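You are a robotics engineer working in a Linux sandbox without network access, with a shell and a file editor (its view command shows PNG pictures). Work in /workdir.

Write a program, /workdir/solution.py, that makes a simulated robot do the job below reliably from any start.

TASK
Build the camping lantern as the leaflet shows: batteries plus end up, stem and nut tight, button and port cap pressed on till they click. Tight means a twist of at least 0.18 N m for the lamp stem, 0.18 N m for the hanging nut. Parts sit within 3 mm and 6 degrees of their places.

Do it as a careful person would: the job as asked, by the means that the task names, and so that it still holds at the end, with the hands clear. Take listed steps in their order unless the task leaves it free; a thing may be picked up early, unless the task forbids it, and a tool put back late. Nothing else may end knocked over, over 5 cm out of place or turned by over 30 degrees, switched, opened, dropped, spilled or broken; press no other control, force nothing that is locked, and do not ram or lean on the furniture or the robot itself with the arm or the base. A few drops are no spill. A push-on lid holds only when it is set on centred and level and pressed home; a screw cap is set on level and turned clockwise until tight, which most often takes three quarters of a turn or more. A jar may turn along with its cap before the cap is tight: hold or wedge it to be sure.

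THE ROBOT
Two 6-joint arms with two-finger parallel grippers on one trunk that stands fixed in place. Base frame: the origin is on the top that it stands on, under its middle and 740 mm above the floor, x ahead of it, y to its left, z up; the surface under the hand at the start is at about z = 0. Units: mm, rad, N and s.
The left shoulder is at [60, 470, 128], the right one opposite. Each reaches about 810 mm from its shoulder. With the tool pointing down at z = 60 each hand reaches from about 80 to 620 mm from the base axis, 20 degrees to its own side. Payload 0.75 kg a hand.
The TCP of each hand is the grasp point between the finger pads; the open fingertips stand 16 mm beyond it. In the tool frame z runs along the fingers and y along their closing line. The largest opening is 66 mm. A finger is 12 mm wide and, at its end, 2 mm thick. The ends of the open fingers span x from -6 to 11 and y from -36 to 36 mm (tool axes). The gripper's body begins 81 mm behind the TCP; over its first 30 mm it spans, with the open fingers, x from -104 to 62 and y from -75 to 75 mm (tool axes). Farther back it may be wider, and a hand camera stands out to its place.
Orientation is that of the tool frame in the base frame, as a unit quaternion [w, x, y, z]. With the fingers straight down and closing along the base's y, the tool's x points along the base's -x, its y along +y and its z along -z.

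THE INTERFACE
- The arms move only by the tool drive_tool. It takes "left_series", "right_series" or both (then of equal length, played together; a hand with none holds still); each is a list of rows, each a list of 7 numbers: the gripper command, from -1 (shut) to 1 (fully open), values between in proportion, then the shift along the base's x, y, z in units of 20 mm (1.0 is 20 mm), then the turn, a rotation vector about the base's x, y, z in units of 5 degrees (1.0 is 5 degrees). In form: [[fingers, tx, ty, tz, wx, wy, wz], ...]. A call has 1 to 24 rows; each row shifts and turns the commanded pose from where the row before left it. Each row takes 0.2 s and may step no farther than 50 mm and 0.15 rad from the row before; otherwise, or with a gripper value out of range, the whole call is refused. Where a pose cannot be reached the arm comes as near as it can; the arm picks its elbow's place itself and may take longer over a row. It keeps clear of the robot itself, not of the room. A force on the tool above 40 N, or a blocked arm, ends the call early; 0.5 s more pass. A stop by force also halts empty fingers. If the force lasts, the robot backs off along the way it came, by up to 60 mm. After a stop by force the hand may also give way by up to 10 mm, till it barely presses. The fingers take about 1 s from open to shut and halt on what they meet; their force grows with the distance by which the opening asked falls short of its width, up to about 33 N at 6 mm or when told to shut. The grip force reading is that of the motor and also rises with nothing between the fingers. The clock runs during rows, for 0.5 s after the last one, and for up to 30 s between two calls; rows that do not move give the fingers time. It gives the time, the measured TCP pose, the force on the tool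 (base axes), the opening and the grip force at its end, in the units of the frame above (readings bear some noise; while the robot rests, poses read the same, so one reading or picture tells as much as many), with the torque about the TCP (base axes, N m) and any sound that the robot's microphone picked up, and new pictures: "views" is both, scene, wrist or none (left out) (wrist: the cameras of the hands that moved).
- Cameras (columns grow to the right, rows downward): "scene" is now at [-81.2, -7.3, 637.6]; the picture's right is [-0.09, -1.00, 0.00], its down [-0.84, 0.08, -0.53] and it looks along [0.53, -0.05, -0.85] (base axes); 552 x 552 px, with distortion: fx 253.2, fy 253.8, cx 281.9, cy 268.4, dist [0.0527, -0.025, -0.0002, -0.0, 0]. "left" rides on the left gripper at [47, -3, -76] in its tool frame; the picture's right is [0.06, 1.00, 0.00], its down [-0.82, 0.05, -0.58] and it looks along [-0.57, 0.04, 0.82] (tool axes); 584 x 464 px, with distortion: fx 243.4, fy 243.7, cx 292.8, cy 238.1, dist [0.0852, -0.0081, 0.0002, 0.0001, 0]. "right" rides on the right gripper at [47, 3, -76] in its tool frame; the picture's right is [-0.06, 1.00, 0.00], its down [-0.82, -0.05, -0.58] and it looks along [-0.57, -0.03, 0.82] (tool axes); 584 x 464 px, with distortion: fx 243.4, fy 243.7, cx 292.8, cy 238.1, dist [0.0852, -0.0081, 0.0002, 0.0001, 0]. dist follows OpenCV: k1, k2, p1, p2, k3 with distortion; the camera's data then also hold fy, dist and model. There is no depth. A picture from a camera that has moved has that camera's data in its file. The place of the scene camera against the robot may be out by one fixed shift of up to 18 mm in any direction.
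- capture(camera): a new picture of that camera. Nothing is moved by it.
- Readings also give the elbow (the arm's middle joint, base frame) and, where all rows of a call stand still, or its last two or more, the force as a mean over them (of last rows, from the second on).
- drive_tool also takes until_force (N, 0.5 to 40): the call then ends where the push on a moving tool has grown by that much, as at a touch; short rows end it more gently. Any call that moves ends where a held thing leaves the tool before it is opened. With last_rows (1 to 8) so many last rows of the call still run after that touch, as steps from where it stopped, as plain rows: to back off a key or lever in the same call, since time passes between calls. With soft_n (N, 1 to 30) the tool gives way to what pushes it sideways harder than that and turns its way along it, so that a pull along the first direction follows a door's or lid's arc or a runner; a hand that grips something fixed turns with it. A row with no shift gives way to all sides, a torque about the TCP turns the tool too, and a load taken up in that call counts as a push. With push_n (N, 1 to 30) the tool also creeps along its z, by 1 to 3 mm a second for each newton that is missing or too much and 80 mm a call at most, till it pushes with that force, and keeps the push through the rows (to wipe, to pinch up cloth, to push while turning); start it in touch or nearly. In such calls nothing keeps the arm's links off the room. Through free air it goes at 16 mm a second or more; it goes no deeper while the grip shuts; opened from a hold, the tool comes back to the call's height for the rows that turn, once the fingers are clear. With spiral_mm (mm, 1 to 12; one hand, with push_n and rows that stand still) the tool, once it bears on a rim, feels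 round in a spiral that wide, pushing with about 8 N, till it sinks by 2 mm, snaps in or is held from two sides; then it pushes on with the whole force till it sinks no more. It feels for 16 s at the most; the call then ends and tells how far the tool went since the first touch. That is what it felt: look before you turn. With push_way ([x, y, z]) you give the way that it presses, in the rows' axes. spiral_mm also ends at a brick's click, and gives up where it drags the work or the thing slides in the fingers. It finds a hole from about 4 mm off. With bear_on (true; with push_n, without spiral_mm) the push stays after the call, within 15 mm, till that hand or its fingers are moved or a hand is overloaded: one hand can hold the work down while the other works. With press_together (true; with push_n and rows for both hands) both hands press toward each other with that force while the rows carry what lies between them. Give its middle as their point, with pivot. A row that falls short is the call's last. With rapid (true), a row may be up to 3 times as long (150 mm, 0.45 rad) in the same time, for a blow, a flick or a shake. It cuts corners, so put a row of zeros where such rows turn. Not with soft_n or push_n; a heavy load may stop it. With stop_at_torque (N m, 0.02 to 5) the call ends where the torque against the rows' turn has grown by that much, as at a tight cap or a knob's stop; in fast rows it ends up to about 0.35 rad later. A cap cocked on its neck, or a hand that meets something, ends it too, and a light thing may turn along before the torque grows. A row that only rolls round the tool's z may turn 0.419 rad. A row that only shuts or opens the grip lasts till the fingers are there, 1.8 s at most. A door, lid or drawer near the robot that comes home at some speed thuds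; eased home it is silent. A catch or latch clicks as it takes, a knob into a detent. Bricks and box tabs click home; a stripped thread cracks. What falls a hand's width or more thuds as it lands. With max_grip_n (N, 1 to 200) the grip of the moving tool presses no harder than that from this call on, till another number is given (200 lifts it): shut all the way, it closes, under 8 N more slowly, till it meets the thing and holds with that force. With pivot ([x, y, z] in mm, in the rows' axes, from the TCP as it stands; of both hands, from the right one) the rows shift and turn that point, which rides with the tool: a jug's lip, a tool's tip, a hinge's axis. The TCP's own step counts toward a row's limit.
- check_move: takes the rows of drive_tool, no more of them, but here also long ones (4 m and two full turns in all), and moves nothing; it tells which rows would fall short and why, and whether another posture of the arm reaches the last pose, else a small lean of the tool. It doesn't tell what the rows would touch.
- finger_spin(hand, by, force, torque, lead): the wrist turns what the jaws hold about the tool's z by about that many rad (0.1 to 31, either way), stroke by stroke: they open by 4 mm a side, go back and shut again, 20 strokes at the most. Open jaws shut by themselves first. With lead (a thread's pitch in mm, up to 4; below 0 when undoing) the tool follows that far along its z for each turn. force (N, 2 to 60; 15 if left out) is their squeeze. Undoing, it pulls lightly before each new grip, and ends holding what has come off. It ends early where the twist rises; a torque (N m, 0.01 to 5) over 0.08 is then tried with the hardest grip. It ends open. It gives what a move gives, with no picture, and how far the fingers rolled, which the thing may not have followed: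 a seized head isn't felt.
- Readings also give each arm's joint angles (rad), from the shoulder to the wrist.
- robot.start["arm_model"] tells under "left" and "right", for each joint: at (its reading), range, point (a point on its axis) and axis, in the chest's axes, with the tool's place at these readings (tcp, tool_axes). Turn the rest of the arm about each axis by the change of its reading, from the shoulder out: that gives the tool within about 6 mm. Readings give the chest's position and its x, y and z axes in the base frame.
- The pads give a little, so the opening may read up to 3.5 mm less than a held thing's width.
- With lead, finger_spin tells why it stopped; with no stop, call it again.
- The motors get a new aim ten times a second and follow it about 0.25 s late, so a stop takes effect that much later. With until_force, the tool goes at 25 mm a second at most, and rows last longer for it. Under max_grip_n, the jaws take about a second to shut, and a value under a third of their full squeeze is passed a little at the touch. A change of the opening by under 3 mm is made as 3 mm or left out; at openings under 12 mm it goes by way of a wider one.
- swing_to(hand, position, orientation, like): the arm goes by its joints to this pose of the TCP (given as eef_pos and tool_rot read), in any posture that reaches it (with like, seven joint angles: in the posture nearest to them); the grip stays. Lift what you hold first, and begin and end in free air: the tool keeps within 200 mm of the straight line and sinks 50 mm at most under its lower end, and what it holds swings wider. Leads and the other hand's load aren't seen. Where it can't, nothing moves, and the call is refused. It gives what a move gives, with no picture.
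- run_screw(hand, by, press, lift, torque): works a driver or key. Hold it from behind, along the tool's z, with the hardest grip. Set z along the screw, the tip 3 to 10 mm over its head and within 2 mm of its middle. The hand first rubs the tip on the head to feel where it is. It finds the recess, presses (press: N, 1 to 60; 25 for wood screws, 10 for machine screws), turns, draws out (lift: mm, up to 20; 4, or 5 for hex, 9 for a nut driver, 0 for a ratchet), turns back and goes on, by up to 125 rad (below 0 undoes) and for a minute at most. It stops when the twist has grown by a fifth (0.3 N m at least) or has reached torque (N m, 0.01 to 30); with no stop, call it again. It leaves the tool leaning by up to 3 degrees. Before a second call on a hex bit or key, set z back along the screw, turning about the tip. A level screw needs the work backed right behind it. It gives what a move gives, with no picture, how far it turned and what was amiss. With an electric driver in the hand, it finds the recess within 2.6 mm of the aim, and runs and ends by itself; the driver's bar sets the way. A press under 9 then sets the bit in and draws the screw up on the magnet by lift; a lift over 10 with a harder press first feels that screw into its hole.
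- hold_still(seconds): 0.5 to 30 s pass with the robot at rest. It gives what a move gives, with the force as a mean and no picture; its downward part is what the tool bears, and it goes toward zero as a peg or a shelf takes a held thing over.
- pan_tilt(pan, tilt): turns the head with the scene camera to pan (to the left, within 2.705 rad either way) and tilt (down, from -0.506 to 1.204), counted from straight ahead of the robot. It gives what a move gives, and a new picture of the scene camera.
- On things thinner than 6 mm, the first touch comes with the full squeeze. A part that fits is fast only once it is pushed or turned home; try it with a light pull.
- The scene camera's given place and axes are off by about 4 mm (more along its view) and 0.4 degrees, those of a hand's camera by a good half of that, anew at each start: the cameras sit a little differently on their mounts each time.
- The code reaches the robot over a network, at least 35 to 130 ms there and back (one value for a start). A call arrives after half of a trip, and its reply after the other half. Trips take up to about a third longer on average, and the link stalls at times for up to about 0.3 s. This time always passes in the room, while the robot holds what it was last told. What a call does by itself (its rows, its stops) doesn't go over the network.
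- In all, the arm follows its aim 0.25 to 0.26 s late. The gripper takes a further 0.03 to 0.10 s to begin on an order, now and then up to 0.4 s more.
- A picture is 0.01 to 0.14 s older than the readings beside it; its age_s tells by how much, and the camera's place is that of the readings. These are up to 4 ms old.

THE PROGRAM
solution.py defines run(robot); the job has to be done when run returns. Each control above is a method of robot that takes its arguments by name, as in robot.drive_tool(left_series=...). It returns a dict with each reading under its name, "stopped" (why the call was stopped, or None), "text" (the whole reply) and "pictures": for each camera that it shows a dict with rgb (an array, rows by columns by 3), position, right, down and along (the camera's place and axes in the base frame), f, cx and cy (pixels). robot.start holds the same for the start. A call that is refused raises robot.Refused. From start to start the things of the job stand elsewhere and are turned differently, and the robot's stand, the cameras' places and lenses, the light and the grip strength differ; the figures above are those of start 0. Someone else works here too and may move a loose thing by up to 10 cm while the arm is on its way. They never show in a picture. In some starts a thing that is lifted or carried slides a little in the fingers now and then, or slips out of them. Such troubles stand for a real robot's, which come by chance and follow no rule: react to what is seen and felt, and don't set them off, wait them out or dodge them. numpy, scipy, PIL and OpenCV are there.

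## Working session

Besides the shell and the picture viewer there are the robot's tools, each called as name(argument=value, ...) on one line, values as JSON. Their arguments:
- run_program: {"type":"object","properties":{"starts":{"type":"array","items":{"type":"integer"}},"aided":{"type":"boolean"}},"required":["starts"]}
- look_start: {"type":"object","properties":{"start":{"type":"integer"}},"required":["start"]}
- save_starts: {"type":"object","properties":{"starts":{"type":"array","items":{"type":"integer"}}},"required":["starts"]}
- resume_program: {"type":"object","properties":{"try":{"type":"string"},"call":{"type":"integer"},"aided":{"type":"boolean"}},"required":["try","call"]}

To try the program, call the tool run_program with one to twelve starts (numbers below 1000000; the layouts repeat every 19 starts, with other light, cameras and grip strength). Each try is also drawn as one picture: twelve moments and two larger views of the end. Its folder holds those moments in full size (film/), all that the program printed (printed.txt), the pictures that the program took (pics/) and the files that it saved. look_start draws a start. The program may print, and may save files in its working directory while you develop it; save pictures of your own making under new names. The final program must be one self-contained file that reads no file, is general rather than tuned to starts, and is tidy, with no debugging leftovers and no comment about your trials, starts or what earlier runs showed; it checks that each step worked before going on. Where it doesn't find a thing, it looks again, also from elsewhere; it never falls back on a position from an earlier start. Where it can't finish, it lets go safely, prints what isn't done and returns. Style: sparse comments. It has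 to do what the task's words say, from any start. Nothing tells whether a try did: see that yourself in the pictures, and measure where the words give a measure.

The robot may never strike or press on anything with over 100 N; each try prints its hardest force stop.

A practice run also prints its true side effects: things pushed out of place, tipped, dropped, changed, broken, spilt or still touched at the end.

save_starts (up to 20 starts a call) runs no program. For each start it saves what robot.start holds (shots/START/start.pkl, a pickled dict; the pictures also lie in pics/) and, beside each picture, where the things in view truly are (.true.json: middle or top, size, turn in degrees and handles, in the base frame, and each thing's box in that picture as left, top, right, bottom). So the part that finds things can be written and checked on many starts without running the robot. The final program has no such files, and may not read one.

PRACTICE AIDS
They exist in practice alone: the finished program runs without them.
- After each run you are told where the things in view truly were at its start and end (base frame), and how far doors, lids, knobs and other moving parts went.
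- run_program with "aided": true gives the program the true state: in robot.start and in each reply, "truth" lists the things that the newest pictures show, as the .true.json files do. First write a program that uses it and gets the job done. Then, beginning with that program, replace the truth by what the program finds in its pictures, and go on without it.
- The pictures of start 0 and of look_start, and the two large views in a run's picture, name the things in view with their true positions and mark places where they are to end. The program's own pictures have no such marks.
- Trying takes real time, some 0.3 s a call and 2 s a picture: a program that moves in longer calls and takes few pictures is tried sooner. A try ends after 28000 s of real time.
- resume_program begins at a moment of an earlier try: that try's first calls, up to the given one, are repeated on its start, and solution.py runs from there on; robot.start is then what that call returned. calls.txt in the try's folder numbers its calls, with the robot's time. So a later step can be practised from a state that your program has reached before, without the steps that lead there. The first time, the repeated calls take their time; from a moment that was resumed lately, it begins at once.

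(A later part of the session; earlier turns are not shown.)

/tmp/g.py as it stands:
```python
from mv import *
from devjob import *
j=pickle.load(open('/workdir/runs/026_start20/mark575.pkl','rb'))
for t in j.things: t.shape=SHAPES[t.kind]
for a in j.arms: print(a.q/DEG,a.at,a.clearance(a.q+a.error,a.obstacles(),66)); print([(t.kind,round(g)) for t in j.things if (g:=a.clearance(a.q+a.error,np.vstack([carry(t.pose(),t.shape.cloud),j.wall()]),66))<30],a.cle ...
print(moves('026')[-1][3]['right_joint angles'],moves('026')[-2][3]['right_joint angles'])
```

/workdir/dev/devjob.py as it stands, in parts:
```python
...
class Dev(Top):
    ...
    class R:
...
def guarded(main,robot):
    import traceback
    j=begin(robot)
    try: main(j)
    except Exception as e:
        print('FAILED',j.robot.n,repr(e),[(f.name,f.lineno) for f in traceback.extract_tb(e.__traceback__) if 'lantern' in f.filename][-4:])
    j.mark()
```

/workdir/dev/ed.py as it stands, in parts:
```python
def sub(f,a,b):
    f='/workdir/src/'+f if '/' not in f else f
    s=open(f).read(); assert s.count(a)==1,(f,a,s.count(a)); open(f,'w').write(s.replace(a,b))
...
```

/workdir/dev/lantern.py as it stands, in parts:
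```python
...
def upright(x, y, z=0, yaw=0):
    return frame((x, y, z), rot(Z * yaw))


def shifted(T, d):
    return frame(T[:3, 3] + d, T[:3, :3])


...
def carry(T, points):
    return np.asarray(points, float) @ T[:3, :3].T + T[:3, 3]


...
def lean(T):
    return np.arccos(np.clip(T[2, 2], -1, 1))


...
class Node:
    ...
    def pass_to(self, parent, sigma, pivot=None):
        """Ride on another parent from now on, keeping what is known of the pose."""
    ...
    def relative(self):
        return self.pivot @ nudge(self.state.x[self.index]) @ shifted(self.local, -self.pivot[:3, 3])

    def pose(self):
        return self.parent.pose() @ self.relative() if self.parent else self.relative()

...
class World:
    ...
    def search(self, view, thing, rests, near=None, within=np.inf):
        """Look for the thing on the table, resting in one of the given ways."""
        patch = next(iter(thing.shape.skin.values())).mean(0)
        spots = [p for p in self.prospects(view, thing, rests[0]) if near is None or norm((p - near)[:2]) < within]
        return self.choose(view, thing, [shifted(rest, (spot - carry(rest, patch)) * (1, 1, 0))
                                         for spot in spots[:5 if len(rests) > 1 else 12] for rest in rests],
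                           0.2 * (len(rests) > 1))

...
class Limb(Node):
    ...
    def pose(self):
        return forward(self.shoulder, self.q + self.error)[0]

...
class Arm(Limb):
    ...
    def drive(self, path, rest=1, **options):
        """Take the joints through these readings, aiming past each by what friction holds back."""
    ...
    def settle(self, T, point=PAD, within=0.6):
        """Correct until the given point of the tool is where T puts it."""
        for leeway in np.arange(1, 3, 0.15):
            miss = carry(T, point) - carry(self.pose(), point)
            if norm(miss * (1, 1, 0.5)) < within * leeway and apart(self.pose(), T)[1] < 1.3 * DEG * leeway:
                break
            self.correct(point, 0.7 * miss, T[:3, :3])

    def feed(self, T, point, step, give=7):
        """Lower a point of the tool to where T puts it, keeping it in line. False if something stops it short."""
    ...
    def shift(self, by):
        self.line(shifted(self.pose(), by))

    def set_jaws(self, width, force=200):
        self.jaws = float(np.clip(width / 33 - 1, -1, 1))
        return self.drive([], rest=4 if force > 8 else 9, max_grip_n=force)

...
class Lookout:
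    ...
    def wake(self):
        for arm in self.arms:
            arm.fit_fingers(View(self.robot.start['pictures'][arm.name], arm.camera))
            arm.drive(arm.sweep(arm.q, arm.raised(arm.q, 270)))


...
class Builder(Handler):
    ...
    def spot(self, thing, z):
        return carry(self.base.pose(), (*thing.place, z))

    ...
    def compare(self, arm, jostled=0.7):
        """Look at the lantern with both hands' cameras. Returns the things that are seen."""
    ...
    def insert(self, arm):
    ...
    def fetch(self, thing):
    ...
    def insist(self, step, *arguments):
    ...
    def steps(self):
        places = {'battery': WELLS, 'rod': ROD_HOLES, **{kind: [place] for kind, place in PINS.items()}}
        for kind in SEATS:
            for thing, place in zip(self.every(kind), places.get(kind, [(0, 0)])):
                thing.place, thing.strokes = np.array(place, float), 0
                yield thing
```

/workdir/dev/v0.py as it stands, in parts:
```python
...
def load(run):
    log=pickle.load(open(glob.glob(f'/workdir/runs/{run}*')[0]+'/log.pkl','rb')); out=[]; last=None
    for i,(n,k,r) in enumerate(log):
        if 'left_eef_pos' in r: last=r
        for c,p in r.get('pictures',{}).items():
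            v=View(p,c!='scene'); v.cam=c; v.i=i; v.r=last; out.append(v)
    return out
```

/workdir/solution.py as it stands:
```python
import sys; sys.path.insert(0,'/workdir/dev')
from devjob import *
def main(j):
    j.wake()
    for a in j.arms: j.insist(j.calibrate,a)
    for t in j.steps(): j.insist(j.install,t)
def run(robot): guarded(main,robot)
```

```bash
cd /workdir; cat src/h_build.py; cd dev; cat devjob.py lay.py g.py ed.py lg.py see.py mv.py
```

```text
# ---------------------------------------------------------------- building

SEATS = {  # heights of a part's foot: clear of what it goes on, where fits begin, as far as it is lowered, and home
    'button': (48, [48], 44, 41.5), 'cap': (48, [48], 44, 41.5), 'battery': (40, [40], 11, 12), 'cover': (100, [80], 41, 42),
    'stem': (100, [100], 94, 88), 'seal': (225, [], 85, 86), 'diffuser': (225, [168], 87.5, 88),
    'globe': (225, [88], 82, 78), 'rod': (72, [40], 22, 20), 'reflector': (225, [225, 178], 171, 171.5),
    'hood': (225, [214, 180], 171.5, 172), 'nut': (225, [225], 221, 211)}
PITCHES = {'seal': [50]}
FREE_STROKES = {'stem': 2, 'nut': 5}
TIGHT = 0.33


class Builder(Handler):
    """The steps of the leaflet."""

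    def spot(self, thing, z):
        return carry(self.base.pose(), (*thing.place, z))

    def foot(self, thing):
        return carry(inv(self.base.pose()), thing.at)

    def surroundings(self, arm, thing):
        return arm.obstacles([thing] + self.every('stem') * (thing.kind == 'seal'), alone=True)

    def plan(self, thing, T):
        """The arm, azimuth and pitch with which a part at T is best taken so that it can be fitted."""
        top, _, low, _ = SEATS[thing.kind]
        seat, best, chosen = self.spot(thing, low) + grip_point(thing), np.inf, None
        for arm in self.arms:
            cloud = self.surroundings(arm, thing)
            if thing.lies:
                yaw = bearing(T[:3, 2])
                ways = [([yaw], p, p + 90) for p in (-38, -30, -20, -10, 0)] + [([yaw + PI], 50, -40)]
            else:
                ways = [(self.azimuths(arm, T[:3, 3]), p, p) for p in PITCHES.get(thing.kind, (0, 10, 20, 30, 40, -10, -20))]
            for azimuths, before, after in ways:
                cost = (abs(before) + abs(after)) * DEG
                first, take = min((self.taking(arm, thing, a, before * DEG, cloud, T), a) for a in azimuths)
                if cost + first + 1 < best:
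                    second = min(self.effort(arm, grip(thing.kind, seat, a, after * DEG), top - low + 20,
                                             GRIPS[thing.kind][2] + 12, cloud) for a in self.azimuths(arm, seat))
                    if cost + first + second < best:
                        best, chosen = cost + first + second, (arm, take, before * DEG)
        return chosen

    def handy(self, point, margin=0):
        """Whether a lantern there is near enough for one hand to screw its nut on and for the other to help."""
        near, far = sorted(norm((point - arm.shoulder)[:2]) for arm in self.arms)
        return near < 492 - margin and far < 560 - margin and point[0] > 160 + margin

    def draw_near(self):
        """Bring the base within good reach, clearing small parts from its new place if need be."""
        for _ in range(5):
            if self.handy(self.base.at):
                return
            goals = [(self.hindering(self.base, T, 20), T) for T in self.places(self.base, (0, -25, 25))
                     if self.handy(T[:3, 3], 15)]
            in_way, T = min(goals, key=lambda goal: sum(1 if t and t.kind in SEATS else 99 for t in goal[0]))
            if not in_way:
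                self.move(self.base, [T for in_way, T in goals if not in_way])
            elif thing := in_way[0]:
                self.move(thing, (P for P in self.places(thing) if apart(P, T)[0] > 160 and not self.hindering(thing, P, 35)))
        raise Trouble('the base cannot be brought within reach')

    def compare(self, arm, jostled=0.7):
        """Look at the lantern with both hands' cameras. Returns the things that are seen."""
        self.world.state.loosen(self.base.index, jostled * JOSTLE)
        seen = {t for a in (arm, self.other(arm)) for t, there in self.look(a, self.base)[1].items() if there}
        if not any(self.base in (t, t.parent) for t in seen):
            self.base.found = False
            raise Trouble('the base is not where it was')
        return seen

    def insert(self, arm):
        thing = arm.load
        top, fits, low, _ = SEATS[thing.kind]
        force = 27 if thing.kind == 'globe' else 7  # the globe drives the seal home
        seat, cloud = self.spot(thing, low), self.surroundings(arm, thing)
        cost, azimuth = min((self.effort(arm, self.holding(arm, seat, a), top - low + 20, arm.width + 10, cloud), a)
                            for a in self.azimuths(arm, seat))
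        if cost == np.inf:
            self.lay_aside(arm)
            raise Trouble(f'the {thing.kind} was badly held')

        def at(z, turn=0):
            return self.holding(arm, self.spot(thing, z), azimuth + turn)

        def lower(z, step, give=7):
            return arm.feed(at(z), thing.relative()[:3, 3], step, give)
        first = max(fits + [low + 3])
        self.post(self.other(arm), self.spot(thing, 0.8 * first), [at(z) for z in np.linspace(low, top + 30, 6)])
        arm.travel(at(top + 20))
        self.compare(arm)
        for fit in fits or [first]:
            lower(fit + 11, 12)
            for _ in range(4):
                self.compare(arm)
                if lower(max(fit - 4, low), 2, force) or thing.at[2] < fit - 2.5 or not fits:
                    break
                for turn in (0.15, -0.15, 0) * (thing.kind == 'hood'):  # this sweeps leaning rods under its rim
                    if thing.at[2] > fit - 2.5:
                        arm.line(at(thing.at[2], turn), push_n=4, push_way=[0, 0, -1])
                if thing.at[2] > fit - 2.5:
                    arm.push(force + 1, spiral_mm=3)
                if thing.at[2] < fit - 2.5:
                    break
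                arm.line(at(thing.at[2] + 10))
            else:
                raise Trouble(f'the {thing.kind} does not go on')
        if fits and not lower(low, 8, force) and thing.at[2] > low + 3:
            arm.push(force + 3, spiral_mm=3)
        if thing.kind == 'globe':
            arm.push(force)

    def fetch(self, thing):
        way = self.plan(thing, thing.pose())
        if not way:
            free = (T for T in self.places(thing, (0, -45, 45, -90, 90, -135, 135, 180) if thing.lies else (0,), 60)
                    if not self.hindering(thing, T, 45))
            self.move(thing, (T for T in free if self.plan(thing, T)))
            raise Trouble(f'the {thing.kind} was hard to get at')
        self.pick(way[0], thing, *way[1:])

    def put_on(self, thing):
        if thing.parent not in self.arms:
            self.fetch(thing)
        arm = thing.parent
        self.insert(arm)
        z = thing.at[2]
        self.release(arm)
        thing.put(self.base, upright(*thing.place, z), np.array([0.7, 0.7, 2, 0.02, 0.02, 0]))
        thing.fitted = True
        if thing.kind == 'globe':
            self.one('seal').put(self.base, upright(0, 0, z - 8), np.array([0.3, 0.3, 2, 0.01, 0.01, 0]))
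        arm.shift(Z * 30)
        seen = self.compare(arm, 2)
        print(thing.kind, round(z, 1), thing in seen, (self.foot(thing) - (*thing.place, 0)).round(1), round(lean(thing.pose()) / DEG, 1))
        arm.shift(Z * 15 + 45 * np.cross(Z, arm.pose()[:3, 1]) * (thing.kind == 'seal'))

    def approach(self, thing, z, rise, width, pitches):
        """Bring the better placed hand to rise above a height on a fitted part. Returns its arm, azimuth and pitch."""
        point, ways = self.spot(thing, z), []
        for arm in self.arms:
            cloud = arm.obstacles([thing], alone=True)
            ways += [(self.effort(arm, tool_at(point, a, p * DEG), rise, width, cloud) + 3 * p * DEG
                      + apart(arm.pose(), tool_at(point, a, p * DEG))[1] / 3 + norm(point - arm.shoulder) / 200, arm, a, p * DEG)
                     for a in self.azimuths(arm, point) for p in pitches]
        cost, arm, azimuth, pitch = min(ways, key=lambda way: way[0])
        if cost == np.inf:
            raise Trouble(f'no hand gets at the fitted {thing.kind}')
        self.post(self.other(arm), self.spot(thing, 0.8 * z), [tool_at(point + Z * h, azimuth, pitch) for h in (0, rise)])
        arm.set_jaws(width)
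        arm.travel(tool_at(point + Z * rise, azimuth, pitch))
        self.compare(arm)
        return arm, azimuth, pitch

    def press(self, thing):
        """Press the button or the cap with shut fingertips till it clicks."""
        arm, azimuth, pitch = self.approach(thing, 66, 30, 0, (0, 10, 20))
        arm.settle(shifted(tool_at(self.spot(thing, 76), azimuth, pitch), -8 * pitch * level(azimuth)), within=1)
        heard = arm.push(28)
        print('pressed', heard, carry(arm.pose(), TIP)[2])
        arm.shift(Z * 40)

    def brace(self, arm, work):
        """Hold the base down with the idle hand's fingertips, clear of the other hand's poses of work."""
        worker, best, chosen = self.other(arm), -np.inf, None
        fixed = arm.obstacles([self.base], alone=True)
        moving = np.vstack([worker.cloud(inverse(worker.shoulder, T, False)) for T in work])
        for side, pitch, turn, roll in itertools.product(range(4), (30, 40, 50, 60), range(-60, 61, 20), (0, -1, 1)):
            point = carry(self.base.pose(), (58 + 3 * (side == 3)) * level(side * PI / 2) + Z * DECK)
            R = heading(arm.outward(point) + turn * DEG, pitch * DEG) @ rot(Z * roll * PI / 2)
            T = frame(point - R @ (5, 0, 16), R)
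            q = arm.joints(T)
            if q is not None and q[4] > 0.35 and arm.joints(shifted(T, Z * 15 - 30 * R[:, 2])) is not None:
                merit = min(arm.clearance(q, fixed, 0), 6) * 5 - abs(turn) / 20 - pitch / 20 + 30
                if merit > best and (merit := merit - max(30 - arm.clearance(q, moving, 0), 0)) > best:
                    best, chosen = merit, T
        arm.jaws = -1.0
        arm.travel(shifted(chosen, Z * 15 - 30 * chosen[:3, 2]))
        arm.line(shifted(chosen, Z * 8))
        arm.settle(shifted(chosen, Z * 5), within=1)
        arm.drive([], rest=8, push_n=12, push_way=[0, 0, -1], bear_on=True)

    def twist(self, arm, angle, rows, **options):
        """Roll the wrist clockwise by an angle a row. Returns the torque against it and whether it was stopped."""
        axis = arm.reading[:3, 2]
        reply = arm.send([np.r_[0, 0, 0, axis * angle]] * rows + [REST] * 3, **options)
        return -axis @ reply[arm.name + '_torque'], bool(reply['stopped'])

    def stroke(self, arm, pace):
        """Turn as far as the wrist allows, and gently once it gets stiff. True when the thread is tight."""
        while arm.q[5] < 2.7 - pace:
            torque, stopped = self.twist(arm, pace, min(int((2.75 - arm.q[5]) / pace), 21), stop_at_torque=0.1, push_n=3)
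            for _ in range(20 * (stopped or torque > 0.15)):
                if arm.q[5] < 2.95 and self.twist(arm, 0.015, 1)[0] > TIGHT:
                    return True
        return False

    def screw(self, thing):
        height, _, width, _ = GRIPS[thing.kind]
        arm = self.approach(thing, thing.at[2] + height, 30, width + 14, (0,))[0]
        helper = self.other(arm)
        arm.line(grip(thing.kind, self.spot(thing, thing.at[2] + height + 3), bearing(-arm.pose()[:3, 0]), 0))
        self.brace(helper, [arm.pose() @ upright(0, 0, 10, a) for a in np.arange(0, 2 * PI, 0.4)])
        for _ in range(10):
            thing.put(self.base, upright(0, 0, thing.at[2]), np.array([0.2, 0.2, 1.5, 0.003, 0.003, 0]))
            self.twist(arm, (-2.7 - arm.q[5]) / 15, 15)
            self.world.state.loosen(self.base.index, 2 * JOSTLE)
            self.look(arm, self.base)
            arm.settle(grip(thing.kind, carry(thing.pose(), Z * height), bearing(-arm.pose()[:3, 0]), 0))
            arm.set_jaws(0)
            if arm.width < width - 6:
                raise RuntimeError('gone')
            thing.strokes += 1
            tight = self.stroke(arm, 0.26 if thing.strokes <= FREE_STROKES[thing.kind] else 0.1)
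            arm.set_jaws(arm.width + 14)
            arm.shift(Z * 12)
            if tight:
                break
        helper.shift(Z * 30 - 30 * helper.pose()[:3, 2])
        thing.put(self.base, upright(0, 0, SEATS[thing.kind][3] + 1), np.array([0.2, 0.2, 3, 0.003, 0.003, 0]))
        arm.shift(Z * 30)
        self.compare(arm, 3)

    def install(self, thing):
        for arm in self.arms:
            if arm.load and arm.load is not thing:
                self.lay_aside(arm)
        self.survey()
        if not thing.known:
            raise Trouble(f'the {thing.kind} is nowhere to be seen')
        self.draw_near()
        if not thing.fitted:
            self.put_on(thing)
        finish = {'button': self.press, 'cap': self.press, 'stem': self.screw, 'nut': self.screw}
        if thing.kind in finish:
            finish[thing.kind](thing)
            print(thing.kind, (self.foot(thing) - (*thing.place, 0)).round(1))

    def recover(self):
        """Open a hand that has lost its load, and mark the load as missing."""
        for arm in self.arms:
            if arm.load and not arm.held_width:
                arm.load.found = False
                self.release(arm)
                arm.shift(Z * 40)

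    def insist(self, step, *arguments):
        for self.failures in range(6):
            try:
                self.recover()
                return step(*arguments)
            except Trouble:
                if self.failures == 5:
                    raise

    def steps(self):
        places = {'battery': WELLS, 'rod': ROD_HOLES, **{kind: [place] for kind, place in PINS.items()}}
        for kind in SEATS:
            for thing, place in zip(self.every(kind), places.get(kind, [(0, 0)])):
                thing.place, thing.strokes = np.array(place, float), 0
                yield thing
from dbg import *
import time,os,lantern
def log(*a,loud=False,**k):
    with open('log.txt','a') as f: print(*a,file=f,**k)
    if loud: print(*a,**k)
lantern.print=log
class Tap:
    """logs calls; pictures go to png files"""
    def __init__(s,robot,n=0): s.r=robot; s.start=robot.start; s.log=[('start',{},robot.start)]; s.Refused=robot.Refused; s.n=n; s.last=robot.start
    def __getattr__(s,n):
        if n.startswith('__'): raise AttributeError(n)
        def f(**k):
            s.n+=1; r=getattr(s.r,n)(**k)
            if n=='capture': s.pic=r['pictures'][k['camera']]
            else:
                s.last=r
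                with open('moves.pkl','ab') as f: pickle.dump((s.n,n,k,{a:b for a,b in r.items() if a not in('pictures',)}),f)
                extra={a:b for a,b in r.items() if not a.startswith(('left','right','chest','head','pictures','text')) and a!='t' and b}
                extra.pop('stops so far',0)
                pass
                if extra: log(' ',s.n,n,' '.join(f'{a}: {str(b)[:70 if a=='stopped' else 200]}' for a,b in extra.items() if not a.startswith('stopped ')),loud=any(w in r['text'] for w in ('thud','crack','out of reach')))
            return r
        return f
def show(seen): return ' '.join(f"{'' if ok else '!'}{t.kind[:4]}:{t.support:.2f},{t.surprise:.0f}" for t,ok in seen.items() if ok is not None)
Top=getattr(lantern,'Builder',None) or Handler
class Dev(Top):
    verbose=0
    def __getstate__(s): return {k:v for k,v in s.__dict__.items() if k!='robot'}
    def picture(s,arm=None):
        v=super().picture(arm); os.makedirs('st',exist_ok=True); p=dict(s.robot.pic); p['rgb']=cv2.imencode('.png',p['rgb'])[1]
        pickle.dump((s,arm and arm.name,p),open(f'st/{s.robot.n:04d}.pkl','wb')); return v
    def look(s,arm=None,*a,**k):
        v,seen=super().look(arm,*a,**k)
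        log(' ',s.robot.n,'look',arm.name[0] if arm else 's',show(dict(list(seen.items())[:3])),' '.join('!'+t.kind[:4] for t,ok in list(seen.items())[3:] if ok is False),*[(s.foot(x.load).round(1),round(lean(x.load.pose())/DEG,1),seen.get(x.load),x.width) for x in s.arms if x.load])
        return v,seen
    def mark(s,tag=''):
        pickle.dump(s,open(f'mark{s.robot.n}.pkl','wb')); print('MARK',s.robot.n,tag)
    def say(s,arm,tag,goal=None):
        r=s.robot.last; o=''
        if tag=='dn': print('(%.1f %.1f %.1f F%.0f)'%(*(s.foot(arm.load)-(*goal,0)),r[arm.name+'_ft_force'][2]),end=''); return
        if arm.load:
            B=inv(s.base.pose())@arm.load.pose(); p=B[:3,3].copy()
            if goal is not None: p[:2]-=goal[:2]
            o='foot %s tilt %.1f'%(p.round(1),lean(B)/DEG)
        print(' ',s.robot.n,tag,o,'w %.1f'%arm.width,'F',r[arm.name+'_ft_force'],r['stopped'] or '',r.get('sound') or r.get('sounds') or '')
def begin(robot): return Dev(Tap(robot))
def resume(robot,run,n):
    j=pickle.load(open(glob.glob(f'/workdir/runs/{run}*/mark{n}.pkl')[0],'rb')); j.robot=Tap(robot,n)
    for t in j.things: t.shape=SHAPES[t.kind]
    for a in j.arms:
        if 'left_eef_pos' in robot.start: a.read(robot.start)
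    return j
def moment(run,n):
    """the job before a picture, and the view"""
    j,name,p=pickle.load(open(min(glob.glob(f'/workdir/runs/{run}*/st/*.pkl'),key=lambda f:abs(int(f[-8:-4])-n)),'rb')); p['rgb']=cv2.imdecode(p['rgb'],1)
    for t in j.things: t.shape=SHAPES[t.kind]
    class R:
        def capture(s,camera): return {'pictures':{camera:p}}
    for a in j.arms:
        if not hasattr(a,"sag"): a.sag=j.world.state.add(np.zeros(6)); a.lever=np.zeros(6)
    for t in j.things:
        if 'known' in t.__dict__: t.found=t.__dict__.pop('known'); t.fitted=False
    if not j.rack.found and not j.one('stem').parent:
        for thing, place in zip(j.every('stem') + j.every('rod'), [(0, 0)] + SOCKETS): thing.put(j.rack, upright(*place, RACK_BOARD[5]), np.zeros(6)); thing.found = True
    j.robot=R(); j.__class__=Top; arm=name and j.arms[name=='right']
    return j,arm
Shape.__reduce__=lambda s:(int,())
_line=Arm.correct
def line(s,T,*a,**k):
    r=_line(s,T,*a,**k); j=s.job
    if s.load and s.load is not j.base and getattr(s.load,'place',None) is not None:
        f=j.foot(s.load)-(*s.load.place,0)
        if norm(f[:2])<30: log('(%.1f %.1f %.1f F%.0f)'%(*f,r[s.name+'_ft_force'][2]),end='')
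    return r
Arm.correct=line
def wrapm(name,loud,after=None):
    if not hasattr(Top,name): return
    def f(s,*a,**k):
        d=' '.join(x.kind if isinstance(x,Thing) else x.name[0] if isinstance(x,Arm) else '%.0f'%(x/DEG) if isinstance(x,float) and name=='pick' else '' for x in a)
        log('\n%d %s %s'%(s.robot.n,name,d))
        try: r=getattr(Top,name)(s,*a,**k)
        except Trouble as e: log(s.robot.n,name,d,'TROUBLE',e,loud=not getattr(e,'told',0)); e.told=1; raise
        log(s.robot.n,name,' '.join(d.split()),after(s,r,*a,**k) if after else '',loud=loud); return r
    setattr(Dev,name,f)
wrapm('pick',0,lambda s,r,arm,t,*a,**k:'w%.1f'%arm.width)
wrapm('move',1,lambda s,r,t,*a:t.at.round())
wrapm('install',0,lambda s,r,t,*a,**k:'%s tilt %.1f'%((s.foot(t)-(*t.place,0)).round(1),lean(t.pose())/DEG))
def twist(s,arm,*a,**k):
    r=Top.twist(s,arm,*a,**k); log('[%.1f %.2f%s z%.1f]'%(arm.q[5]/DEG,r[0],'S'*r[1],arm.at[2]),end=''); return r
Dev.twist=twist
for n in ('post','brace','park','release','approach','survey'): wrapm(n,0)
def guarded(main,robot):
    import traceback
    j=begin(robot)
    try: main(j)
    except Exception as e:
        print('FAILED',j.robot.n,repr(e),[(f.name,f.lineno) for f in traceback.extract_tb(e.__traceback__) if 'lantern' in f.filename][-4:])
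    j.mark()
"""layout(s): the job after the first survey"""
from devjob import *
def layout(s):
    f=f'/tmp/lay{s}.pkl'
    if not os.path.exists(f):
        if s<10:
            from surv import setup
            j,v=setup(f'007_start{s}'); j.__class__=Dev
            for t in j.things: t.known or j.find(v,t)
        else: j=pickle.load(open(sorted(glob.glob(f'/workdir/runs/03[56]_start{s}/mark*.pkl'))[-1],'rb'))
        pickle.dump(j,open(f,'wb'))
    j=pickle.load(open(f,'rb')); j.__class__=Top
    for t in j.things: t.shape=SHAPES[t.kind]
    return j
def plan_view(j,extra=(),sc=.33):
    im=np.full((int(700*sc),int(1250*sc),3),255,np.uint8); P=lambda p:np.c_[(625-p[:,1])*sc,(660-p[:,0])*sc].astype(np.int32)
    cols=dict(base=(0,150,0),hood=(0,200,100),cover=(0,200,100),battery=(255,0,0),seal=(0,0,255),button=(0,200,255),cap=(0,0,0),nut=(150,0,150),rack=(0,80,150))
    for f in FIXTURES: cv2.fillConvexPoly(im,cv2.convexHull(P(f)),(200,200,200))
    for t in j.things:
        if t.known: cv2.fillConvexPoly(im,cv2.convexHull(P(carry(t.pose(),t.shape.cloud))),cols.get(t.kind,(140,140,140)))
    for T in extra: cv2.polylines(im,[cv2.convexHull(P(carry(T,j.base.shape.cloud)))],True,(0,0,255))
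    im[-1]=0; im[:,-1]=0
    return im
if __name__=='__main__':
    ims=[]
    for s in range(19):
        j=layout(s); im=plan_view(j); cv2.putText(im,'%d %d %d'%(s,*[norm((j.base.at-a.shoulder)[:2]) for a in j.arms]),(4,16),0,.5,(0,0,0)); ims.append(im)
    tile(ims,4)
from lay import *
class Fake(Top):
    def survey(s): pass
    def pick(s,arm,t,*a): s.t=t; s.a=a
    def set_down(s,arm,T): out.append('%s%s%.0f>%s'%(s.t.kind[:3],arm.name[0].upper(),s.a[1]/DEG,T[:2,3].round().astype(int))); s.t.put(None,T,np.zeros(6))
for s in map(int,sys.argv[1:]):
    j=layout(s); j.__class__=Fake; out=[s]; t0=time.time()
    if not j.base.known: continue
    try: j.draw_near()
    except Trouble as e: out.append(e)
    out.append('(%ds)'%(time.time()-t0))
    for t in j.steps():
        p=j.plan(t,t.pose())
        for _ in range(3):
            if p: break
            try: j.put_on(t)
            except Trouble as e: out+=[e]*('hard' not in str(e))
            p=j.plan(t,t.pose())
        out.append(t.kind[:3]+':'+(p[0].name[0]+'%.0f'%(p[2]/DEG) if p else 'NONE'))
        t.put(j.base,upright(*t.place,SEATS[t.kind][3]),np.zeros(6))
    print(*out,round(time.time()-t0))
def sub(f,a,b):
    f='/workdir/src/'+f if '/' not in f else f
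    s=open(f).read(); assert s.count(a)==1,(f,a,s.count(a)); open(f,'w').write(s.replace(a,b))
def cut(f,a,b,new):
    """replace from the start of a up to (not including) b"""
    f='/workdir/src/'+f if '/' not in f else f
    s=open(f).read(); assert s.count(a)==1,(f,a,s.count(a)); i=s.index(a); j=s.index(b,i+1) if b else len(s); open(f,'w').write(s[:i]+new+s[j:])
"""lg.py RUN a b [width]: log lines between call numbers"""
import sys,glob,re
f=glob.glob(f'/workdir/runs/{sys.argv[1]}*/log.txt')[0]; a,b=int(sys.argv[2]),int(sys.argv[3]); w=int(sys.argv[4]) if len(sys.argv)>4 else 400; n=0
for l in open(f):
    m=re.search(r'(?:^|\s)(\d+) [a-z]',l)
    if m: n=int(m[1])
    l=re.sub(r'\s+',' ',l.replace('(array(','').replace(' ,',',')).strip()
    if a<=n<=b and l and not re.match(r'\d+ (post|park|release|approach|brace)[ a-z]*$',l): print(l if len(l)<w else l[:w//3]+' ... '+l[-2*w//3:])
"""see.py RUN [kind] n n n : overlays after the look"""
from devjob import *
cv2.imwrite('/workdir/v/z.png',np.zeros((8,8,3),np.uint8)); run=sys.argv[1]; a=sys.argv[2:]; kind=None; dots=True; ims=[]
for n in a:
    if n=='raw': dots=False; continue
    if n=='dots': dots=True; continue
    if n=='all': kind=None; continue
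    if not n.isdigit(): kind=n; continue
    j,arm=moment(run,int(n)); v,seen=j.look(arm)
    if kind:
        k,*pad=kind.split(':'); t=min(j.every(k),key=lambda t:min(norm(t.middle-x.at) for x in j.arms) if t.known else 1e9)
        im=zoom(j.world,v,t,size=340,pad=float(pad[0]) if pad else 1.5,dots=dots)
    else: im=overlay(j.world,v,1 if len(a)>2 else 2,flip=bool(arm),mask=False,things=None if dots else [Thing(Filter(),'cap')])
    cv2.putText(im,n,(4,16),0,.55,(0,255,255),2); ims.append(im)
tile(ims,min(len(ims),4 if kind else 2))
"""mv.py RUN a b : the moves"""
from dbg import *
def moves(run):
    f=open(glob.glob(f'/workdir/runs/{run}*/moves.pkl')[0],'rb'); out=[]
    while 1:
        try: out.append(pickle.load(f))
        except EOFError: return out
if __name__=='__main__':
  for n,name,k,r in moves(sys.argv[1]):
    if int(sys.argv[2])<=n<=int(sys.argv[3]):
        for h in ('left','right'):
            if h+'_series' in k or k.get('hand')==h:
                rows=np.array(k.get(h+'_series',[[0]*7]))
                print(n,name[:6],h[0],'t%.0f'%r['t'],len(rows),'j%.2f'%rows[-1,0],(rows[:,1:4].sum(0)*20).round(1),{a:b for a,b in k.items() if 'series' not in a and a!='hand'} or '',r[h+'_eef_pos'],'w',r[h+'_width'],'g',r[h+'_finger_force'],'F',r[h+'_ft_force'],*(['T',r[h+'_torque']] if len(sys.argv)>4 else []),(r['stopped'] or '')[:60],r.get('heard') or '')
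```

```bash
cd /workdir/dev; python - <<'E'
from ed import *
sub('/workdir/dev/lay.py',"j.__class__=Top\n","j.__class__=Top; j.failures=0; j.chance=np.random.default_rng(0)\n")
sub('/workdir/dev/devjob.py',"    j.robot=R();","    j.__dict__.setdefault('failures',0); j.__dict__.setdefault('chance',np.random.default_rng(0))\n    j.robot=R();")
E
(timeout 550 python g.py 0 2 7 8 > /tmp/g1 2>&1 &  timeout 550 python g.py 13 18 1 3 > /tmp/g2 2>&1; wait); cat /tmp/g1 /tmp/g2; ls /workdir/runs | tail -20; du -sh /workdir/runs; df -h /workdir | tail -1
```

```text
0 basR30>[250 -40] (0s) but:r0 cap:r0 bat:l10 bat:r10 bat:l10 bat:l-10 cov:l10 ste:l20 sea:r50 dif:r30 glo:r20 rod:l30 rod:l-20 rod:l10 rod:l40 ref:r0 hoo:r10 nut:r-30 12
2 basR30>[250 -40] (1s) but:l0 cap:r-10 bat:l10 bat:l-20 bat:l0 bat:r10 cov:l10 ste:l20 sea:r50 dif:l30 glo:r20 rod:l30 rod:l10 rod:l10 rod:l30 ref:r0 hoo:r10 nutR0>[ 250 -240] nut:r-30 14
7 batL0>[170 200] basR30>[250  40] (2s) but:r0 cap:r0 bat:l0 bat:l0 bat:l0 bat:l0 cov:l0 ste:l0 sea:l50 dif:l20 glo:r40 rod:l10 rod:l0 rod:l10 rod:l0 ref:r40 hoo:r30 nut:r-30 14
8 (0s) but:r0 cap:r-10 bat:l0 bat:l20 bat:l0 bat:r40 cov:l10 ste:l20 sea:r50 dif:l30 glo:r30 rod:l10 rod:l-20 rod:l30 rod:l40 ref:r0 hoo:r10 nut:r0 11
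13 seaR0>[ 270 -200] basL30>[250 -40] (1s) but:r0 cap:r10 bat:l0 bat:l10 bat:l0 bat:l20 cov:l10 ste:l20 sea:r50 dif:l30 glo:r20 rod:l40 rod:l30 rod:l40 rod:l10 ref:r10 hoo:r10 nut:r-30 13
18 basL30>[250 -40] (0s) but:r30 cap:r20 bat:r0 bat:l0 bat:l0 bat:l20 cov:l10 ste:l20 sea:r50 dif:l30 glo:r20 rod:l30 rod:l10 rod:l10 rod:l40 ref:r10 hoo:r10 nutR50>[ 430 -120] nut:r-30 12
1 (0s) but:l20 cap:r0 bat:l-10 bat:r0 bat:l0 bat:l0 cov:l0 ste:l0 sea:r50 dif:l20 glo:r30 rod:l10 rod:l10 rod:l0 rod:l20 ref:r10 hoo:r20 nut:r-30 14
3 batL0>[270 200] basR30>[250  40] (2s) but:r0 cap:r0 bat:r0 bat:r10 bat:l0 bat:l-20 cov:l0 ste:l0 sea:l50 dif:l20 glo:r40 rod:l10 rod:l0 rod:l10 rod:l0 ref:r40 hoo:r30 nut:r-30 15
032_start20
033_start20
034_start20
035_start10
035_start11
035_start12
035_start13
035_start14
035_start15
035_start16
035_start17
035_start18
036_start0
036_start12
036_start13
036_start18
036_start2
036_start4
036_start7
036_start8
2.5G	/workdir/runs
/dev/vda        252G  4.0G   78G   5% /
```

```bash
cd /workdir/runs/036_start4; ls | head -30; cat printed.txt | tail -30; cd /workdir/dev; python lg.py 036_start4 560 1000 300 | grep -v look | head -90
```

```text
calls.txt
film
film.png
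log.txt
mark1256.pkl
moves.pkl
pics
printed.txt
solution.py
st
845 install rod TROUBLE a pose is out of reach
1022 install hood TROUBLE the hood does not go on
MARK 1256 
570 pick l diffuser -1 20 w35.0
(1.9 1.5 225.4 F14)(0.9 1.0 221.6 F14)(1.4 -0.6 220.4 F13)(-0.1 -0.5 218.8 F12)(-0.0 0.1 216.3 F12)( ... -1.0 0.0 127.1 F3)(-0.2 -0.7 117.9 F4)(-0.4 -1.0 111.6 F3)(-0.4 -0.7 104.1 F3)(-0.4 -0.4 96.2 F3)(1.0 -0.5 88.6 F4)(0.4 0.7 88.5 F1)(0.3 0.7 88.5 F5)(0.4 0.8 88.5 F4)(0.5 0.6 88.4 F7)(0.5 0.9 88.5 F6)
diffuser 88.7 True [-0.8 0.6 87.7] 0.4
634 install diffuser [-0.8 0.6 87.7] tilt 0.4
634 install globe
634 survey
639 survey
639 pick r globe 29 20
651 pick r globe 29 20 w57.1
(1.0 -0.4 96.2 F5)(0.2 -0.1 95.6 F5)(-0.1 0.0 95.1 F4)(-2.1 0.4 94.9 F9)(-2.5 0.7 94.8 F8)(-2.2 0.6  ...  93.0 F12)(0.3 -0.3 91.5 F14)(0.3 -0.5 88.5 F16)(0.2 -0.5 88.2 F15)(-0.7 -0.2 87.6 F18)(-1.1 0.8 86.8 F17)(-1.3 1.1 86.5 F24) 690 drive_tool the right tool went since the first touch: [0.0, 0.3, -9.9]
globe 76.3 False [ 0. -0. 76.3] 0.0
698 install globe [ 0. -0. 76.3] tilt 0.0
698 install rod
698 survey
703 survey
703 pick l rod -2 20
714 pick l rod -2 20 w4.6
(0.7 1.5 38.8 F7)(0.3 0.9 43.2 F8)(-0.1 -0.3 41.3 F-1)(0.7 0.2 39.2 F8) 731 drive_tool the left tool went since the first touch: [1.4, -0.9, -2.5]
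rod 17.2 True [ 0.1 0.8 17.1] 0.9
737 install rod [ 0.1 0.8 17.1] tilt 0.9
737 install rod
737 survey
742 survey
742 pick l rod -3 10
754 pick l rod -3 10 w4.6
(-0.3 0.7 51.1 F8)(-0.3 -0.3 49.1 F7)(0.2 0.8 47.5 F7)(0.3 -0.2 44.8 F6)(-0.5 -0.3 44.5 F7)(0.0 0.1 41.8 F7)(0.4 0.5 39.7 F7)(0.2 0.8 38.5 F6)(-0.2 0.3 36.9 F6)(-0.8 -0.2 34.7 F5)(-0.2 0.2 27.8 F5)(0.6 0.6 23.0 F5)(-0.5 -0.1 20.0 F6)
rod 20.0 True [-0.2 0.1 19.5] 3.0
783 install rod [-0.2 0.1 19.5] tilt 3.0
783 install rod
783 survey
788 survey
788 pick l rod -3 10
799 pick l rod -3 10 w4.6
(-0.0 0.9 47.6 F6)(0.7 0.6 46.0 F4)(-0.7 -0.9 44.0 F5)(-0.4 -0.6 42.9 F5)(-0.2 -0.5 42.0 F5)(0.4 0.1 36.7 F5)(0.0 -0.1 33.7 F4)(0.2 -0.2 29.1 F-1)(-0.5 -0.0 22.8 F4)(-0.3 0.1 22.5 F5)(2.0 1.6 19.6 F10)
rod 19.6 True [-0. 0. 19.5] 3.1
826 install rod [-0. 0. 19.5] tilt 3.1
826 install rod
826 survey
831 survey
831 pick l rod -48 20
843 pick l rod -48 20 w4.6
845 install rod TROUBLE a pose is out of reach
845 install rod
845 survey
849 survey
(0.9 0.4 56.2 F8)(-0.0 -1.2 52.5 F7)(1.2 -2.2 52.2 F7)(0.2 -0.6 48.8 F8)(-0.2 0.4 47.7 F7)(-0.3 0.7 45.5 F7)(-0.2 0.5 42.8 F6)(-0.5 0.6 42.2 F4)(-0.2 0.4 40.0 F6)(0.2 0.3 37.4 F6)(0.1 0.1 37.2 F5)(0.2 0.2 36.4 F6)(0.0 0.1 26.8 F5)(0.5 -0.3 22.4 F3)
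rod 22.4 True [ 0.4 0.7 19.7] 2.8
884 install rod [ 0.4 0.7 19.7] tilt 2.8
884 install reflector
884 survey
889 survey
889 pick r reflector 42 0
900 pick r reflector 42 0 w26.8
(-0.2 0.4 187.6 F8)(-0.0 0.6 185.9 F7)(-0.3 0.3 183.8 F6)(-0.2 0.5 182.8 F7)(-0.4 0.6 182.4 F2)(-0.0 0.8 179.1 F9)(0.3 0.8 178.6 F8)(0.6 0.5 175.3 F7)(0.4 0.7 175.1 F7)(1.0 0.6 171.8 F7)(0.9 0.6 171.8 F-3)(0.9 0.5 171.8 F-4)(-0.1 0.3 171.4 F9)
reflector 171.4 True [ 0.1 0. 170.7] 0.4
942 install reflector [ 0.1 0. 170.7] tilt 0.4
942 install hood
942 survey
947 survey
947 pick r hood -2 10
959 pick r hood -2 10 w42.4
(0.5 1.0 187.5 F6)(0.4 1.0 185.2 F2)(0.0 0.6 184.2 F6)(0.3 0.8 182.5 F7)(0.4 1.2 182.5 F4)(0.7 1.1 179.4 F7)(0.4 1.0 179.1 F6)(0.1 1.0 178.9 F9)(0.0 1.0 179.0 F10)(-0.1 1.1 179.0 F10) 991 drive_tool the right tool went since the first touch: [-0.3, -0.1, -1.2]
(-0.4 0.7 179.4 F-2)(-0.6 0.5 179.6 F4)(-0.7 0.6 179.6 F12) 1000 drive_tool the right tool went since the first touch: [-0.1, -0.2, -0.2]
```

```bash
cd /workdir/dev; python lg.py 036_start4 1000 1260 420 | grep -v look | head -70; ls /workdir/shots/0; python - <<'E'
import json,glob
f=glob.glob('/workdir/shots/0/**/*.true.json',recursive=True); print(f)
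d=json.load(open([x for x in f if 'scene' in x][0])); 
for t in (d if isinstance(d,list) else d.get('things',d)): print(t)
E
```

```text
(-0.4 0.7 179.4 F-2)(-0.6 0.5 179.6 F4)(-0.7 0.6 179.6 F12) 1000 drive_tool the right tool went since the first touch: [-0.1, -0.2, -0.2]
(-0.8 0.2 179.4 F-5)(-0.6 -0.0 179.4 F3)(-0.7 0.0 179.4 F3)(-0.4 -0.1 179.3 F3) 1010 drive_tool the right tool went since the first touch: [-0.2, -0.3, -0.2]
(-0.7 0.0 179.0 F-2)(-0.6 0.1 179.0 F1)(-0.4 0.1 179.0 F2)(-0.4 0.1 178.9 F19) 1020 drive_tool the right tool went since the first touch: [0.0, -0.5, -0.2]
1022 install hood TROUBLE the hood does not go on
1022 install hood
1022 survey
1027 survey
(-0.5 -0.1 189.5 F7)(0.0 0.2 188.0 F7)(0.2 0.2 185.7 F9)(0.2 0.1 183.9 F7)(-0.1 0.3 183.1 F4)(0.0 0.4 183.1 F8)(0.1 0.4 179.6 F6)(-0.0 0.6 179.4 F8)(-0.4 0.7 178.9 F4)(-0.4 0.8 178.7 F10)(-0.5 0.6 178.3 F12) 1060 drive_tool the right tool went since the first touch: [0.0, -0.3, -0.9]
hood 171.0 True [ -1.4 0.4 171.3] 0.3
1066 install hood [ -1.4 0.4 171.3] tilt 0.3
1066 install nut
1066 survey
1071 survey
1071 pick r nut 126 0
1082 pick r nut 126 0 w31.8
(0.1 -0.0 232.5 F4)(0.3 -0.8 230.6 F5)(0.6 0.7 229.8 F3)(0.5 0.6 229.4 F4)(-0.2 0.6 226.4 F3)(-0.5 -0.6 224.7 F5)(-0.2 -0.3 222.9 F6)(0.0 0.1 220.1 F4)
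nut 220.1 True [ -0.7 0.8 217.8] 0.1
1222 drive_tool stopped: stopped in row 6 (right hand): the torque grew by the amount asked; th
[-126.0 -0.08S z240.2][-126.0 -0.00 z240.2][-125.8 0.05 z240.2][-124.9 0.14 z240.2][-124.3 0.13 z240.2][-123.3 0.09 z240.2][-122.5 0.16 z240 ... 0.2][-117.7 0.12 z240.2][-116.4 0.15 z240.2][-115.9 0.16 z240.2][-114.7 0.17 z240.2][-114.1 0.15 z240.2][-113.1 0.18 z240.3][-112.3 0.17 z240.3][-111.5 0.20 z240.3][-110.7 0.17 z240.3] 1243 drive_tool stopped: stopped in row 13 (right hand): the torque grew by the amount asked; t
nut [ 0. 0. 212.]
1256 install nut [ 0. 0. 212.] tilt 0.0
pics
start.pkl
['/workdir/shots/0/pics/000_scene.true.json', '/workdir/shots/0/pics/000_right.true.json', '/workdir/shots/0/pics/000_left.true.json']
{'name': 'lantern base', 'centre': [345.0, -82.0, 50.0], 'size': [128.0, 168.0, 100.0], 'yaw': -79.0, 'tilt': 0, 'foot_top_z': [0.0, 100.0], 'box': [268, 229, 313, 284]}
{'name': 'large battery', 'centre': [230.0, 55.0, 25.0], 'size': [26.0, 26.0, 50.0], 'yaw': -58.0, 'tilt': 0, 'foot_top_z': [0.0, 51.0], 'box': [240, 284, 252, 300]}
{'name': 'guard rod', 'centre': [188.0, 276.0, 88.0], 'size': [6.0, 6.0, 160.0], 'yaw': -85.0, 'tilt': 0, 'foot_top_z': [8.0, 168.0], 'box': [131, 286, 160, 313]}
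{'name': 'large battery', 'centre': [482.0, -76.0, 25.0], 'size': [26.0, 26.0, 50.0], 'yaw': 81.0, 'tilt': 0, 'foot_top_z': [0.0, 51.0], 'box': [281, 212, 290, 229]}
{'name': 'guard rod', 'centre': [230.0, 280.0, 88.0], 'size': [6.0, 6.0, 160.0], 'yaw': -85.0, 'tilt': 0, 'foot_top_z': [8.0, 168.0], 'box': [135, 268, 162, 298]}
{'name': 'large battery', 'centre': [442.0, 200.0, 25.0], 'size': [26.0, 26.0, 50.0], 'yaw': 167.0, 'tilt': 0, 'foot_top_z': [0.0, 51.0], 'box': [193, 227, 206, 243]}
{'name': 'guard rod', 'centre': [273.0, 283.0, 88.0], 'size': [6.0, 6.0, 160.0], 'yaw': -85.0, 'tilt': 0, 'foot_top_z': [8.0, 168.0], 'box': [137, 253, 163, 283]}
{'name': 'large battery', 'centre': [331.0, 96.0, 25.0], 'size': [26.0, 26.0, 50.0], 'yaw': -145.0, 'tilt': 0, 'foot_top_z': [0.0, 51.0], 'box': [226, 254, 238, 270]}
{'name': 'guard rod', 'centre': [316.0, 287.0, 88.0], 'size': [6.0, 6.0, 160.0], 'yaw': -85.0, 'tilt': 0, 'foot_top_z': [8.0, 168.0], 'box': [139, 239, 164, 270]}
{'name': 'battery cover', 'centre': [446.0, 74.0, 23.0], 'size': [96.0, 96.0, 46.0], 'yaw': -88.0, 'tilt': 0, 'foot_top_z': [0.0, 46.0], 'box': [224, 220, 255, 249]}
{'name': 'diffuser tube', 'centre': [142.0, 130.0, 37.0], 'size': [36.0, 36.0, 74.0], 'yaw': -80.0, 'tilt': 0, 'foot_top_z': [0.0, 74.0], 'box': [205, 311, 226, 335]}
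{'name': 'globe seal', 'centre': [345.0, -464.0, 4.0], 'size': [60.0, 60.0, 8.0], 'yaw': 83.0, 'tilt': 0, 'foot_top_z': [0.0, 8.0], 'box': [403, 242, 424, 259]}
{'name': 'lantern globe', 'centre': [455.0, -290.0, 50.0], 'size': [87.0, 87.0, 100.0], 'yaw': -91.0, 'tilt': 0, 'foot_top_z': [0.0, 100.0], 'box': [339, 199, 368, 235]}
{'name': 'reflector disc', 'centre': [309.0, -289.0, 12.0], 'size': [90.0, 90.0, 24.0], 'yaw': -91.0, 'tilt': 0, 'foot_top_z': [0.0, 24.0], 'box': [346, 250, 376, 275]}
{'name': 'lantern hood', 'centre': [575.0, -440.0, 20.0], 'size': [128.0, 128.0, 40.0], 'yaw': 113.0, 'tilt': 0, 'foot_top_z': [0.0, 40.0], 'box': [365, 184, 403, 213]}
{'name': 'lamp stem', 'centre': [372.0, 292.0, 76.0], 'size': [26.0, 26.0, 137.0], 'yaw': -85.0, 'tilt': 0, 'foot_top_z': [8.0, 145.0], 'box': [147, 227, 172, 261]}
```

View /workdir/runs/036_start4/film.png

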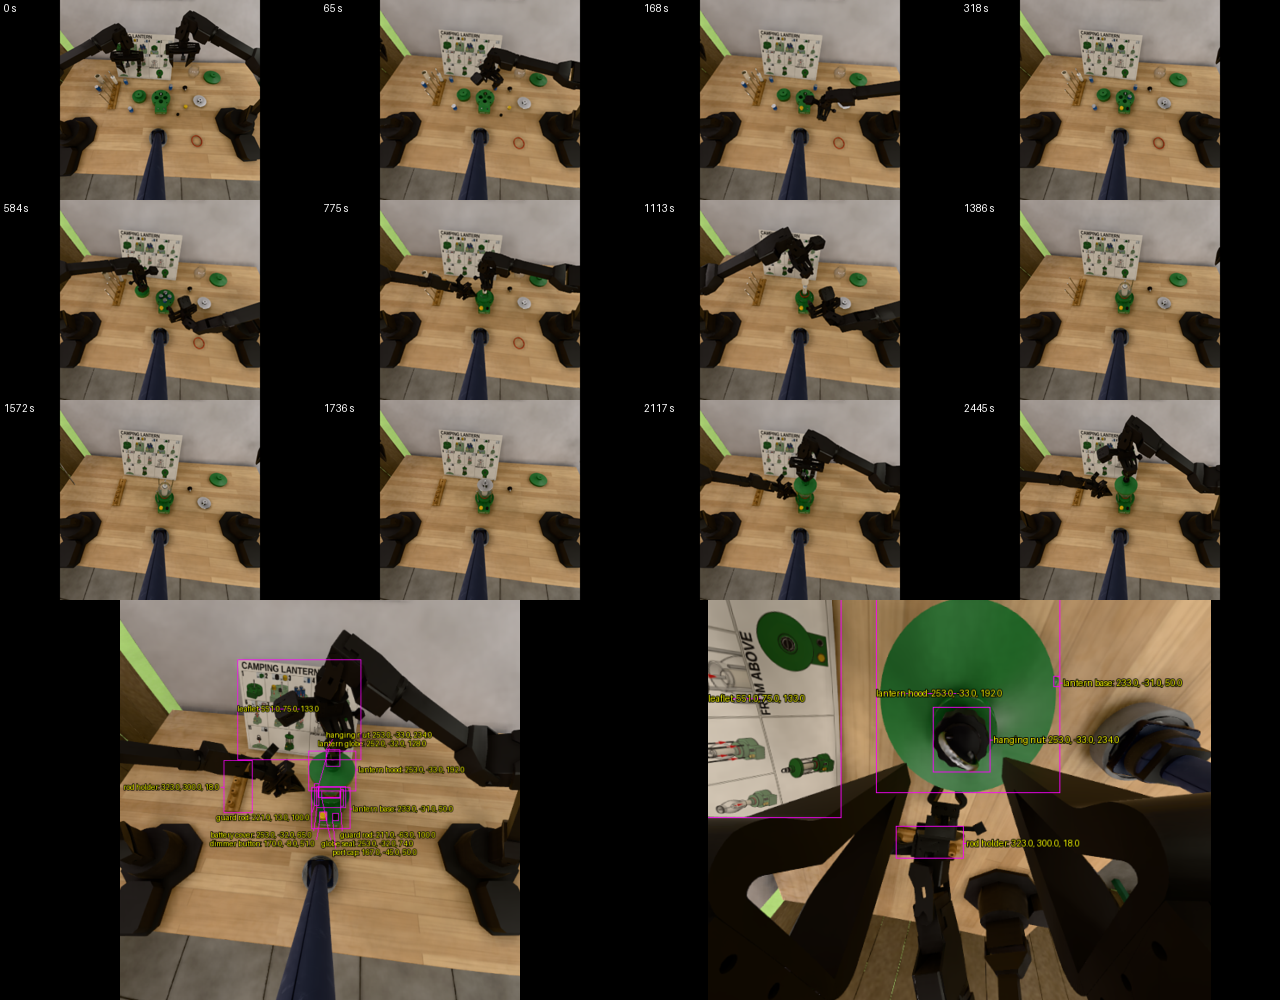

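```bash
cd /workdir/runs/036_start4; ls film; python - <<'E'
import cv2
im=cv2.imread('film.png'); c=im[740:870,120:480]
cv2.imwrite('/workdir/v/z.png',cv2.resize(c,None,fx=3,fy=3,interpolation=cv2.INTER_CUBIC))
E
```

```text
00_0s.png
01_65s.png
02_168s.png
03_318s.png
04_584s.png
05_775s.png
06_1113s.png
07_1386s.png
08_1572s.png
09_1736s.png
10_2117s.png
11_2445s.png
```

View /workdir/v/z.png

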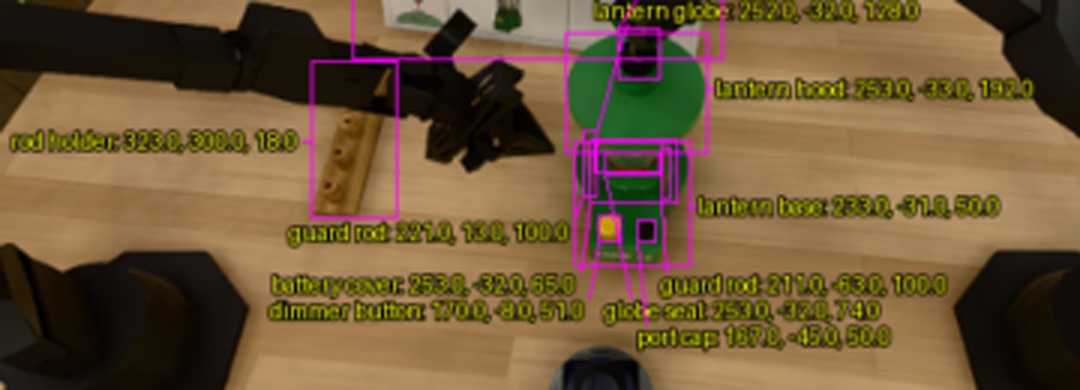

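```bash
cd /workdir; cat > dev/sol_rods.py <<'E'
import sys; sys.path.insert(0,'/workdir/dev')
from devjob import *
import re
def tip(j,t): return (carry(inv(j.base.pose())@t.pose(),Z*145)[:2]-t.place)
def put_on(s,thing):
    if thing.parent not in s.arms: s.fetch(thing)
    arm=thing.parent; mode=s.mode
    SEATS['rod']=(72,[40],23,20)
    s.insert(arm); out=['m%d'%mode]
    for k in range(3):
        s.compare(arm)
        point=carry(thing.relative(),Z*145); out.append(tip(s,thing).round(1))
        def goal(z): return shifted(arm.pose(),s.spot(thing,z+145)-carry(thing.pose(),Z*145))
        arm.settle(goal(21.5),point,0.5)
        if mode<2: arm.feed(goal(19.3),point,1.5,3)
        out+=[tip(s,thing).round(1),'z%.1f'%thing.at[2]]
        if mode%2: arm.set_jaws(0,1)
        arm.load=None; arm.set_jaws(18,1 if mode%2 else 200)
        thing.put(s.base,upright(*thing.place,20),np.array([0.3,0.3,1,0.03,0.03,0])); thing.fitted=True
        arm.drive([],rest=3)
        seen=s.compare(arm,1); out+=['->',thing in seen,tip(s,thing).round(1),'|']
        if lean(thing.pose())<1.5*DEG or k==2: break
        arm.set_jaws(30)
        arm.settle(shifted(arm.pose(),carry(thing.pose(),Z*145)-carry(arm.pose(),PAD)),within=1)
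        arm.set_jaws(0)
        thing.pass_to(arm, np.array([0.3, 2, 0.3, 0.01, 0.01, 0.01]), PAD)
        thing.pin(Z*145, arm, Y, 0, 0.3); arm.load, arm.held_width = thing, arm.width
    print(*out)
    arm.shift(Z*45)
Dev.put_on=put_on
def main(j):
    st=int(re.search(r'start(\d+)',os.getcwd())[1]) if 'start' in os.getcwd() else int(abs(j.robot.start['left_eef_pos'][0])*10)
    j.wake()
    for a in j.arms: j.insist(j.calibrate,a)
    for i,t in enumerate([t for t in j.steps() if t.kind=='rod']):
        j.mode=(i+st)%4; j.insist(j.install,t)
def run(robot): guarded(main,robot)
E
cp dev/sol_rods.py solution.py
```

```text
(no output)
```

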